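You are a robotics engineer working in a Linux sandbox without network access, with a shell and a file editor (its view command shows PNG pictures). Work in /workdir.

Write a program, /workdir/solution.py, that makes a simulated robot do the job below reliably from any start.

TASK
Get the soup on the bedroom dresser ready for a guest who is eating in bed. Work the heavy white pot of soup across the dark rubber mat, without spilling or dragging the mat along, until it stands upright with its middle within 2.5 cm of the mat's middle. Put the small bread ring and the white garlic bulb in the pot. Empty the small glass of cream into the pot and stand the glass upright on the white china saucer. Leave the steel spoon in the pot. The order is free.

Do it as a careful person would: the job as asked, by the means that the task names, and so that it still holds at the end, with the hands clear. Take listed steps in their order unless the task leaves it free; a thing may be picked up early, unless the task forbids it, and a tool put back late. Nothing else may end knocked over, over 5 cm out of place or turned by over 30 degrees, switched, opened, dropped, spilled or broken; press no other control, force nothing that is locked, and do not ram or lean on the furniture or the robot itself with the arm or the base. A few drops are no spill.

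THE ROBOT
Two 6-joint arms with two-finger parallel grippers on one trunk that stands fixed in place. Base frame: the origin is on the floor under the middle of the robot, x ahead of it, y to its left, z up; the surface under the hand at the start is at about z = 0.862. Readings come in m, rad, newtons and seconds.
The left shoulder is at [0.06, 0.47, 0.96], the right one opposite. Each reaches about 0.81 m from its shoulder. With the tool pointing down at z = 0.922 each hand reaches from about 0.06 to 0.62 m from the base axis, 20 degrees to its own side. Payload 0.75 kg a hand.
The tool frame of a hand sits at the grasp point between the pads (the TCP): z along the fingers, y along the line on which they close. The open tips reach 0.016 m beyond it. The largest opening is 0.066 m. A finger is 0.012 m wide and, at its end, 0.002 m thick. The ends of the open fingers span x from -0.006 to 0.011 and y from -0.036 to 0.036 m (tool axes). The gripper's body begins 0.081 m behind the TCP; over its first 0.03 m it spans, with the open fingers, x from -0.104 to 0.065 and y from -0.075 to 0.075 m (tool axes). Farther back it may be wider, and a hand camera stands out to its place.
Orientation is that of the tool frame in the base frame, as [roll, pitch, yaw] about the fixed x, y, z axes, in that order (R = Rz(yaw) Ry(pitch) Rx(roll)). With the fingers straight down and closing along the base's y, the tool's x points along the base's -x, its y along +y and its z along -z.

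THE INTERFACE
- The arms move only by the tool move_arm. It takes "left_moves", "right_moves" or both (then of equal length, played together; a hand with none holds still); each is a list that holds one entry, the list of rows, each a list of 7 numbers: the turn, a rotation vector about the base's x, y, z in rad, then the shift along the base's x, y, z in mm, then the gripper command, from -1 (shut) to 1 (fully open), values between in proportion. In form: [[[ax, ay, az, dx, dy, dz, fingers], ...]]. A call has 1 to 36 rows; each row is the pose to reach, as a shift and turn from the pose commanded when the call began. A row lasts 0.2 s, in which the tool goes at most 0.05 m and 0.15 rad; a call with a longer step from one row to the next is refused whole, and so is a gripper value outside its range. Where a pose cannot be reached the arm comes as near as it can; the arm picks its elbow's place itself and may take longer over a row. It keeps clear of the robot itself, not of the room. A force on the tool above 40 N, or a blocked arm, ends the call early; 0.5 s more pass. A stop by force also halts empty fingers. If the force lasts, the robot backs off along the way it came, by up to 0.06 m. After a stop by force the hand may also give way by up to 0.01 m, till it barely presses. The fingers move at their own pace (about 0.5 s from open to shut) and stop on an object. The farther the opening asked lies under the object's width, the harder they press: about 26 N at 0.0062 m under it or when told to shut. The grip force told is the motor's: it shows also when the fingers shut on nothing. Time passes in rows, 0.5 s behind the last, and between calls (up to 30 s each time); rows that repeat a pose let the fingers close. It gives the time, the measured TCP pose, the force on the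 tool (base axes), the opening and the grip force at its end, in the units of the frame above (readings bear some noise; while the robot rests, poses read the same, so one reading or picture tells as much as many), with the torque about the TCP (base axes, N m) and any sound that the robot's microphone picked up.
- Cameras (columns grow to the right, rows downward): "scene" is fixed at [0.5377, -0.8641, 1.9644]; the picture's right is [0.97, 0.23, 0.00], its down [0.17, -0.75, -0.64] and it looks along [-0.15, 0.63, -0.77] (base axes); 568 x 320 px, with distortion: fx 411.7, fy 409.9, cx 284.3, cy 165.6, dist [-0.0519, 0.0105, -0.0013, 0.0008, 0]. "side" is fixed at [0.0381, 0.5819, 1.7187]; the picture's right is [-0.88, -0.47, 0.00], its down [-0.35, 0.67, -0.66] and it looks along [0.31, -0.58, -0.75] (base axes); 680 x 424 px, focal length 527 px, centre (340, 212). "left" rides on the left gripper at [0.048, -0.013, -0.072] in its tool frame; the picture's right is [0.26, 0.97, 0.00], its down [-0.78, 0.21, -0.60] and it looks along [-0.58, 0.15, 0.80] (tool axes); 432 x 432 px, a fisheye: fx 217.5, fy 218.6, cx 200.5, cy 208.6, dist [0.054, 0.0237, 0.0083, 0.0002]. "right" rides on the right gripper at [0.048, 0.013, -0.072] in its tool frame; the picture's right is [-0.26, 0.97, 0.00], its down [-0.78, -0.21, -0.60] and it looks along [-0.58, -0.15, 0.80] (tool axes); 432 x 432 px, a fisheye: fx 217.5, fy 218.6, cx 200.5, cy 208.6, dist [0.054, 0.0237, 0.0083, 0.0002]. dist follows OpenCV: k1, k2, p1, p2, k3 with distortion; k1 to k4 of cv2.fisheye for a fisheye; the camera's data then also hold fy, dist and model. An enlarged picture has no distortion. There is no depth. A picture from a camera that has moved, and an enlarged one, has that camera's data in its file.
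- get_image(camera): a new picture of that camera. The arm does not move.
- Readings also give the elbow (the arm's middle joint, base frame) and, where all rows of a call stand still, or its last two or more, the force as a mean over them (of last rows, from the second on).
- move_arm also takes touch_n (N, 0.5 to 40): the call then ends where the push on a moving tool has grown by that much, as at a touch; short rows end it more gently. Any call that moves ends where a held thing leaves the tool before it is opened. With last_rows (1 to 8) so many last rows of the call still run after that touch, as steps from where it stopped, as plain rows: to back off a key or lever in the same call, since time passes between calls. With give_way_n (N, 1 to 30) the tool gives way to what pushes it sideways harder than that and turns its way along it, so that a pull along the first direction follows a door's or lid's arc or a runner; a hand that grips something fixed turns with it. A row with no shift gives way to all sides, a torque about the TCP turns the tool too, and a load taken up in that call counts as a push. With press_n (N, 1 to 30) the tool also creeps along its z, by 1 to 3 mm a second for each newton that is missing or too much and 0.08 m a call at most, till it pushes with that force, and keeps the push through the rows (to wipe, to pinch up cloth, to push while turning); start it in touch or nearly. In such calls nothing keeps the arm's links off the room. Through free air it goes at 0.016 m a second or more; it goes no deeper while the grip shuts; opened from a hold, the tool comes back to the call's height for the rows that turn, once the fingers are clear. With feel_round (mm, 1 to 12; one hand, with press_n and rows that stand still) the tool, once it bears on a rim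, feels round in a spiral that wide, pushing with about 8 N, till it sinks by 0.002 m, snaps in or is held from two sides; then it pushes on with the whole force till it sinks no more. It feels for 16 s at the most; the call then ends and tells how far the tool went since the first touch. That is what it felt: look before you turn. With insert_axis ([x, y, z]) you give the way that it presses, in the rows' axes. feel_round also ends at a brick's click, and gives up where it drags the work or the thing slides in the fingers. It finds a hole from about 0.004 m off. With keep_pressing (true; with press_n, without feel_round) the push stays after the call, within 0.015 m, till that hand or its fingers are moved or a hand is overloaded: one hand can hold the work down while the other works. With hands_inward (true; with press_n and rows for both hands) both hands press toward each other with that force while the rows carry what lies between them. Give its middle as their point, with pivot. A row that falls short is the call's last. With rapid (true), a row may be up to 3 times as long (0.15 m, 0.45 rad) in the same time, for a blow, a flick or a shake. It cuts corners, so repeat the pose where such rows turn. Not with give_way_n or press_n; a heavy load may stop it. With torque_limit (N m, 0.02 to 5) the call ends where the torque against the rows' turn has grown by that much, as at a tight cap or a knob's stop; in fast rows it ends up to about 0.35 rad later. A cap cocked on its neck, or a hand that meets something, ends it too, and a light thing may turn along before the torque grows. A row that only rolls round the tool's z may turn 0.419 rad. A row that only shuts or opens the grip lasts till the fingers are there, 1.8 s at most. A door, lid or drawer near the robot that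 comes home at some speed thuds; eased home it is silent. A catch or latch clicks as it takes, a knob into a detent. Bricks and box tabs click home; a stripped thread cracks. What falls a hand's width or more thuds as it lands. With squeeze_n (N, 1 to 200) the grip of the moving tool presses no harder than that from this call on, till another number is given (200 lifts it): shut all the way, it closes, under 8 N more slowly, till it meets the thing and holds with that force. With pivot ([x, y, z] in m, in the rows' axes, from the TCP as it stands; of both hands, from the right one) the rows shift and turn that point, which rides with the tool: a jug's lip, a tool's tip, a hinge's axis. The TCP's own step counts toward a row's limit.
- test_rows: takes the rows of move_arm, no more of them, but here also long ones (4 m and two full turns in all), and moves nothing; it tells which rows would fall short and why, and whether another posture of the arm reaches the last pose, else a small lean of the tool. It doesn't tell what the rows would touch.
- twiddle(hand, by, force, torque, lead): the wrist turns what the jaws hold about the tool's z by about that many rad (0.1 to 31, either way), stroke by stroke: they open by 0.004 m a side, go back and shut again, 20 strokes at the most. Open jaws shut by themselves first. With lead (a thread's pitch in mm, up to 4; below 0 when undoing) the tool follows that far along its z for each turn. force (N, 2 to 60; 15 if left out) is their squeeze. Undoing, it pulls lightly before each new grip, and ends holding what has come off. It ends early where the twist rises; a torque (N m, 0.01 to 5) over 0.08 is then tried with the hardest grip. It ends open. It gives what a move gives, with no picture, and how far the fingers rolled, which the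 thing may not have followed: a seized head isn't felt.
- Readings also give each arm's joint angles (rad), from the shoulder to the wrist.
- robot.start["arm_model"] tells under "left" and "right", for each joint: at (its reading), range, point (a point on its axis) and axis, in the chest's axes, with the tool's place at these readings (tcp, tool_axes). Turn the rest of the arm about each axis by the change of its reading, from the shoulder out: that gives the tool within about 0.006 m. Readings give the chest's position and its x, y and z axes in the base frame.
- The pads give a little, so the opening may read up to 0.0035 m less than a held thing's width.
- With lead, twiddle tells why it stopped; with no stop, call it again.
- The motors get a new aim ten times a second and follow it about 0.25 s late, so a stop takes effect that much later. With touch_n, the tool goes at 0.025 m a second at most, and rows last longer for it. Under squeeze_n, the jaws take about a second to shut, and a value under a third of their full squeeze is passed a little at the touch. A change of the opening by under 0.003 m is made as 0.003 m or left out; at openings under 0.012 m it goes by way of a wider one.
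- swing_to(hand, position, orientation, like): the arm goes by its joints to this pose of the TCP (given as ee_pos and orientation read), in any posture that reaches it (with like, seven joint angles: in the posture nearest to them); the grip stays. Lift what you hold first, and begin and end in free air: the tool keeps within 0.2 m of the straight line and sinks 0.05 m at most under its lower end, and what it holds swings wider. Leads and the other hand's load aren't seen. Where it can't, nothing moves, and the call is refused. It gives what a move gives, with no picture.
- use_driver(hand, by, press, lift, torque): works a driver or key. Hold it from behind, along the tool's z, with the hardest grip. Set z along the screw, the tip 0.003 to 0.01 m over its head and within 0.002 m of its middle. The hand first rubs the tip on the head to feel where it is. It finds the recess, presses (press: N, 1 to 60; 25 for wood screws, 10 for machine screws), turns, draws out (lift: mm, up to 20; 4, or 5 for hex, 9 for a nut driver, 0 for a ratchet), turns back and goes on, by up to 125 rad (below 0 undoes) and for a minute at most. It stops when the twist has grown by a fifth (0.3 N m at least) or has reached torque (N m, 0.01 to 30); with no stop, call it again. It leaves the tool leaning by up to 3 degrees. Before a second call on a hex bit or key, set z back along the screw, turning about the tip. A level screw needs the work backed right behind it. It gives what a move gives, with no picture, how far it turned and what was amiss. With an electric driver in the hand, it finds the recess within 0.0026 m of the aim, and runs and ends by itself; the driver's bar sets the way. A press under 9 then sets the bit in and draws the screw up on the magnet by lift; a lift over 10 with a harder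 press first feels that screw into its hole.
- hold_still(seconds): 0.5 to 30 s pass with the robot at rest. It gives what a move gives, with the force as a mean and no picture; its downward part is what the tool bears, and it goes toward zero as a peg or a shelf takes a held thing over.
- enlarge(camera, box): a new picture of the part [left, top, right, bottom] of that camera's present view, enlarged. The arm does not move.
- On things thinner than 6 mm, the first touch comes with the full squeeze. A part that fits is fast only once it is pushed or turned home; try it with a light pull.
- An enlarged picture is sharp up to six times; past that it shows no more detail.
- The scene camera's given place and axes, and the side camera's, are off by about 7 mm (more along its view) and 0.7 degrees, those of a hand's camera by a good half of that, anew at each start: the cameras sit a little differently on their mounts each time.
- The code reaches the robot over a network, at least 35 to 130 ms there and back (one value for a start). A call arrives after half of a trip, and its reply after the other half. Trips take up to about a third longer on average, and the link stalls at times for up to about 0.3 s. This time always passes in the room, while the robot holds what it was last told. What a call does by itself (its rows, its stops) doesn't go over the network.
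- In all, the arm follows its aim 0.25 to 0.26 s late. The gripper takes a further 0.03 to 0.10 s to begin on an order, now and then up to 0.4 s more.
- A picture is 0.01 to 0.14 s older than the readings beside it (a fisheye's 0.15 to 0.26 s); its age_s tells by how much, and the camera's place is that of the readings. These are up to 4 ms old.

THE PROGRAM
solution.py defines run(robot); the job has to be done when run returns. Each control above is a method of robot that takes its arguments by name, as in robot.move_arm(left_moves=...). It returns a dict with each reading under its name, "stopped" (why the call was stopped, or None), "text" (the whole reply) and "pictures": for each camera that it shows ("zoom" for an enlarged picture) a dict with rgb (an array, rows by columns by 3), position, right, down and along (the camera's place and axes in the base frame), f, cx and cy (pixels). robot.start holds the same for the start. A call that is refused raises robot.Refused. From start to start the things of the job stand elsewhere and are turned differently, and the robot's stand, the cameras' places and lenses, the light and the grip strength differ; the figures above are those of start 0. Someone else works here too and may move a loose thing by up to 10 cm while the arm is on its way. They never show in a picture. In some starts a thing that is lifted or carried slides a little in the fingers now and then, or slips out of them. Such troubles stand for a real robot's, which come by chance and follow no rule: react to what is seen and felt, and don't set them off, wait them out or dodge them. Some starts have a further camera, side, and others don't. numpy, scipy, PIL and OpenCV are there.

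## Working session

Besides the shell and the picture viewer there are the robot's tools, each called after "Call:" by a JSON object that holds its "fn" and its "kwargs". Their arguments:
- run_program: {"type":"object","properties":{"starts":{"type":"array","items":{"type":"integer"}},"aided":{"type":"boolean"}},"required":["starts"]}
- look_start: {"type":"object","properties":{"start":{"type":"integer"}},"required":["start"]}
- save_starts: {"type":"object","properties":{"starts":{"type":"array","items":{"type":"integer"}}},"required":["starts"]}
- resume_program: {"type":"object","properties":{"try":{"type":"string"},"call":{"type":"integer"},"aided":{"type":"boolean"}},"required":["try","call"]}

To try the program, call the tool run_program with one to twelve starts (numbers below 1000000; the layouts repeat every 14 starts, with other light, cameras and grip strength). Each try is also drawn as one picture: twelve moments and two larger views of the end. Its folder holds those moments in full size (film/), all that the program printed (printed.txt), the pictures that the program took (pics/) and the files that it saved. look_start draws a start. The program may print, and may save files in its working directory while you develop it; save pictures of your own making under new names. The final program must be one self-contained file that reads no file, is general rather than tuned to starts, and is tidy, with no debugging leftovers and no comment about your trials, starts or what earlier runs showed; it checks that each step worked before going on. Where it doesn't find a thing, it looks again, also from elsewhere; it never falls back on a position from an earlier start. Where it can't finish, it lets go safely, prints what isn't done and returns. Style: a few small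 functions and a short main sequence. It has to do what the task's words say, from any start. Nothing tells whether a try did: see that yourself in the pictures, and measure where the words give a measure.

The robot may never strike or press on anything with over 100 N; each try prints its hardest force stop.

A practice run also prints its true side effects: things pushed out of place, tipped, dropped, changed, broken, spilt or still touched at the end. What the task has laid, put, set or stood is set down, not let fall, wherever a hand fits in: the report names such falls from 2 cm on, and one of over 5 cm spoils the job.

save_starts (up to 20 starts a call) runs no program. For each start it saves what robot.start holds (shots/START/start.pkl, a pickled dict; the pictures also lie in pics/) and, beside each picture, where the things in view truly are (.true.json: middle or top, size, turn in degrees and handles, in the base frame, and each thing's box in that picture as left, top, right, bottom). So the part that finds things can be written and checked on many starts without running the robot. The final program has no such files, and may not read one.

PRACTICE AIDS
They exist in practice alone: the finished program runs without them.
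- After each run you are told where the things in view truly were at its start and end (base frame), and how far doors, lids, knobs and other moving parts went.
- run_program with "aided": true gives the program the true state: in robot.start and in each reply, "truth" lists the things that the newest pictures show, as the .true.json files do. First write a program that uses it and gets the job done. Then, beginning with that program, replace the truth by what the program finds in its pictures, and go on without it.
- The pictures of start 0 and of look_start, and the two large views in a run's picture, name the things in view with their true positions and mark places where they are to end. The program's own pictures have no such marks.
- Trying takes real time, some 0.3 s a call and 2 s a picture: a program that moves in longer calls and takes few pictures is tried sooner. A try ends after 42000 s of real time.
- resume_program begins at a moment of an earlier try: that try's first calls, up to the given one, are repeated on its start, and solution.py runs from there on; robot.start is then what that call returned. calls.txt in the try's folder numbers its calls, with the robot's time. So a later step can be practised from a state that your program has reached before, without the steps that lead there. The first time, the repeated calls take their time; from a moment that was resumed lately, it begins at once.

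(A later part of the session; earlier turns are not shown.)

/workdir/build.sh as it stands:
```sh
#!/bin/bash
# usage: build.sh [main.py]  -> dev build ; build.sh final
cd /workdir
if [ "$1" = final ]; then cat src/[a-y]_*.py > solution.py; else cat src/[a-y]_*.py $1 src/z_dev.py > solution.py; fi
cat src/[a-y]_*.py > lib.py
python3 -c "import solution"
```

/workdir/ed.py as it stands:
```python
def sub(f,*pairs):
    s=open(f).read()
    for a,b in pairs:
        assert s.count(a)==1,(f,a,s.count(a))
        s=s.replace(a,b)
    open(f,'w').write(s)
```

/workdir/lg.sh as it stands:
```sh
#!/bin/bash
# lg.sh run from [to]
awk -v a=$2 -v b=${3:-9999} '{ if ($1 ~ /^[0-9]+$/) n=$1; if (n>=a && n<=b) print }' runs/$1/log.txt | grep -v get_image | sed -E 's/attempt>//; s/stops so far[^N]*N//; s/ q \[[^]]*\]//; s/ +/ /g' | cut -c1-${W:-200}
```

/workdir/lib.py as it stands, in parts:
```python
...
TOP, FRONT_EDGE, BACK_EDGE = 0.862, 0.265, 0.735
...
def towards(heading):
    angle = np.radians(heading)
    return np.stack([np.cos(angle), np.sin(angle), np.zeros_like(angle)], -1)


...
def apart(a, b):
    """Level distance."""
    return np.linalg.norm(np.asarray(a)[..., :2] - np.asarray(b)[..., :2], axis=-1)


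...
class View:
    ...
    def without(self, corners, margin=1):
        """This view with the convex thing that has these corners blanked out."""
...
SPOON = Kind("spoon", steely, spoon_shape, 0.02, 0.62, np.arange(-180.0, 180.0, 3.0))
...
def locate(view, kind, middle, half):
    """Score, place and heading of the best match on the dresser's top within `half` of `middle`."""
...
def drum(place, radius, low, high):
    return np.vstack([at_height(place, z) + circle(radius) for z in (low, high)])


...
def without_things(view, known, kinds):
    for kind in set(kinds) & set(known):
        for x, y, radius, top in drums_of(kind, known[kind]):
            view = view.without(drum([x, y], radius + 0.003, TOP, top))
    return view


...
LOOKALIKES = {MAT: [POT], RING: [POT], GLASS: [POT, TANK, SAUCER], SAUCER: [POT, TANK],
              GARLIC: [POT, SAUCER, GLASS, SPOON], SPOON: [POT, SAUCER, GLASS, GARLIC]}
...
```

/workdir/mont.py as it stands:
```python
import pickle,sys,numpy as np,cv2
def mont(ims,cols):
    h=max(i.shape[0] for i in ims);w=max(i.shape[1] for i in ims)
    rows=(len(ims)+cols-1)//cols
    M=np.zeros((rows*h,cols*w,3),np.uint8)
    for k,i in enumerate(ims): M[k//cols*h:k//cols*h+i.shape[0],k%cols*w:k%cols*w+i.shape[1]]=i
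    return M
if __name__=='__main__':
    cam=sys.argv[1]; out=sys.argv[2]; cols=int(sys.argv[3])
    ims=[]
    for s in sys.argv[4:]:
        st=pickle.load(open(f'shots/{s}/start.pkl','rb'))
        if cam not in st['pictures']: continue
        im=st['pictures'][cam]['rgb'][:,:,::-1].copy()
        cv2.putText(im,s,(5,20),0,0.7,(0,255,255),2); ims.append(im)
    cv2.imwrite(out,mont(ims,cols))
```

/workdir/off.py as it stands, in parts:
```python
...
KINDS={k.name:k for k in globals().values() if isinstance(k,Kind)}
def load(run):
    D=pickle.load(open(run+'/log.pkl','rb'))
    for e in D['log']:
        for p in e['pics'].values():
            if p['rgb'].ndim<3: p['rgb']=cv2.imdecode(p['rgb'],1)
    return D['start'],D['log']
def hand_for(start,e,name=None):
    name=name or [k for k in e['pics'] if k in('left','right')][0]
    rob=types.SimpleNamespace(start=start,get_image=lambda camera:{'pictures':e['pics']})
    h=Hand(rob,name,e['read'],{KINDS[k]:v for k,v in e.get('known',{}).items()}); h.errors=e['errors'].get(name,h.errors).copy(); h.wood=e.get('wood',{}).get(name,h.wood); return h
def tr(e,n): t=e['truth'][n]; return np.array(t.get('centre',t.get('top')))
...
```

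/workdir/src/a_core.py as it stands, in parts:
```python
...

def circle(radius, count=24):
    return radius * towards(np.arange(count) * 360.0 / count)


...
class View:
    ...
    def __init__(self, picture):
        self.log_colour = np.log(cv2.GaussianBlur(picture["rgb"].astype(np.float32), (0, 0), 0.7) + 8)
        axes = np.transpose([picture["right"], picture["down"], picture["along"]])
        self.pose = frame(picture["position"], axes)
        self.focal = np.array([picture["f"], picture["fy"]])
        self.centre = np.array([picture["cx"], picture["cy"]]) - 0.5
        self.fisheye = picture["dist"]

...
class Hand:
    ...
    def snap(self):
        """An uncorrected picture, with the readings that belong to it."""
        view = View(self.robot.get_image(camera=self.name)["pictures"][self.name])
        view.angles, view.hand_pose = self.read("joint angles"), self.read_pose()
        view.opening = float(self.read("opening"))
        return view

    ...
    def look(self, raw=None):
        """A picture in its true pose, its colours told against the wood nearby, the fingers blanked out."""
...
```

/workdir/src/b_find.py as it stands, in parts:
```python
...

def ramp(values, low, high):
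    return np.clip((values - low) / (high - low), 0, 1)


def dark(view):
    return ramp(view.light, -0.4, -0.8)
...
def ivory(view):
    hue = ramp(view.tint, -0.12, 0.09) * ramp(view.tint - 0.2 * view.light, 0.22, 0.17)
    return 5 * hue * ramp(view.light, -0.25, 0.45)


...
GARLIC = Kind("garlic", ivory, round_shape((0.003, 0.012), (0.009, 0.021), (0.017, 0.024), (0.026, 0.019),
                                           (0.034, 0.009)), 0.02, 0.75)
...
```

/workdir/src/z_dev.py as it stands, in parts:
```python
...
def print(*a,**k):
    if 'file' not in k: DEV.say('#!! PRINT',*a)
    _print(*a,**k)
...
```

View /workdir/view/a.png

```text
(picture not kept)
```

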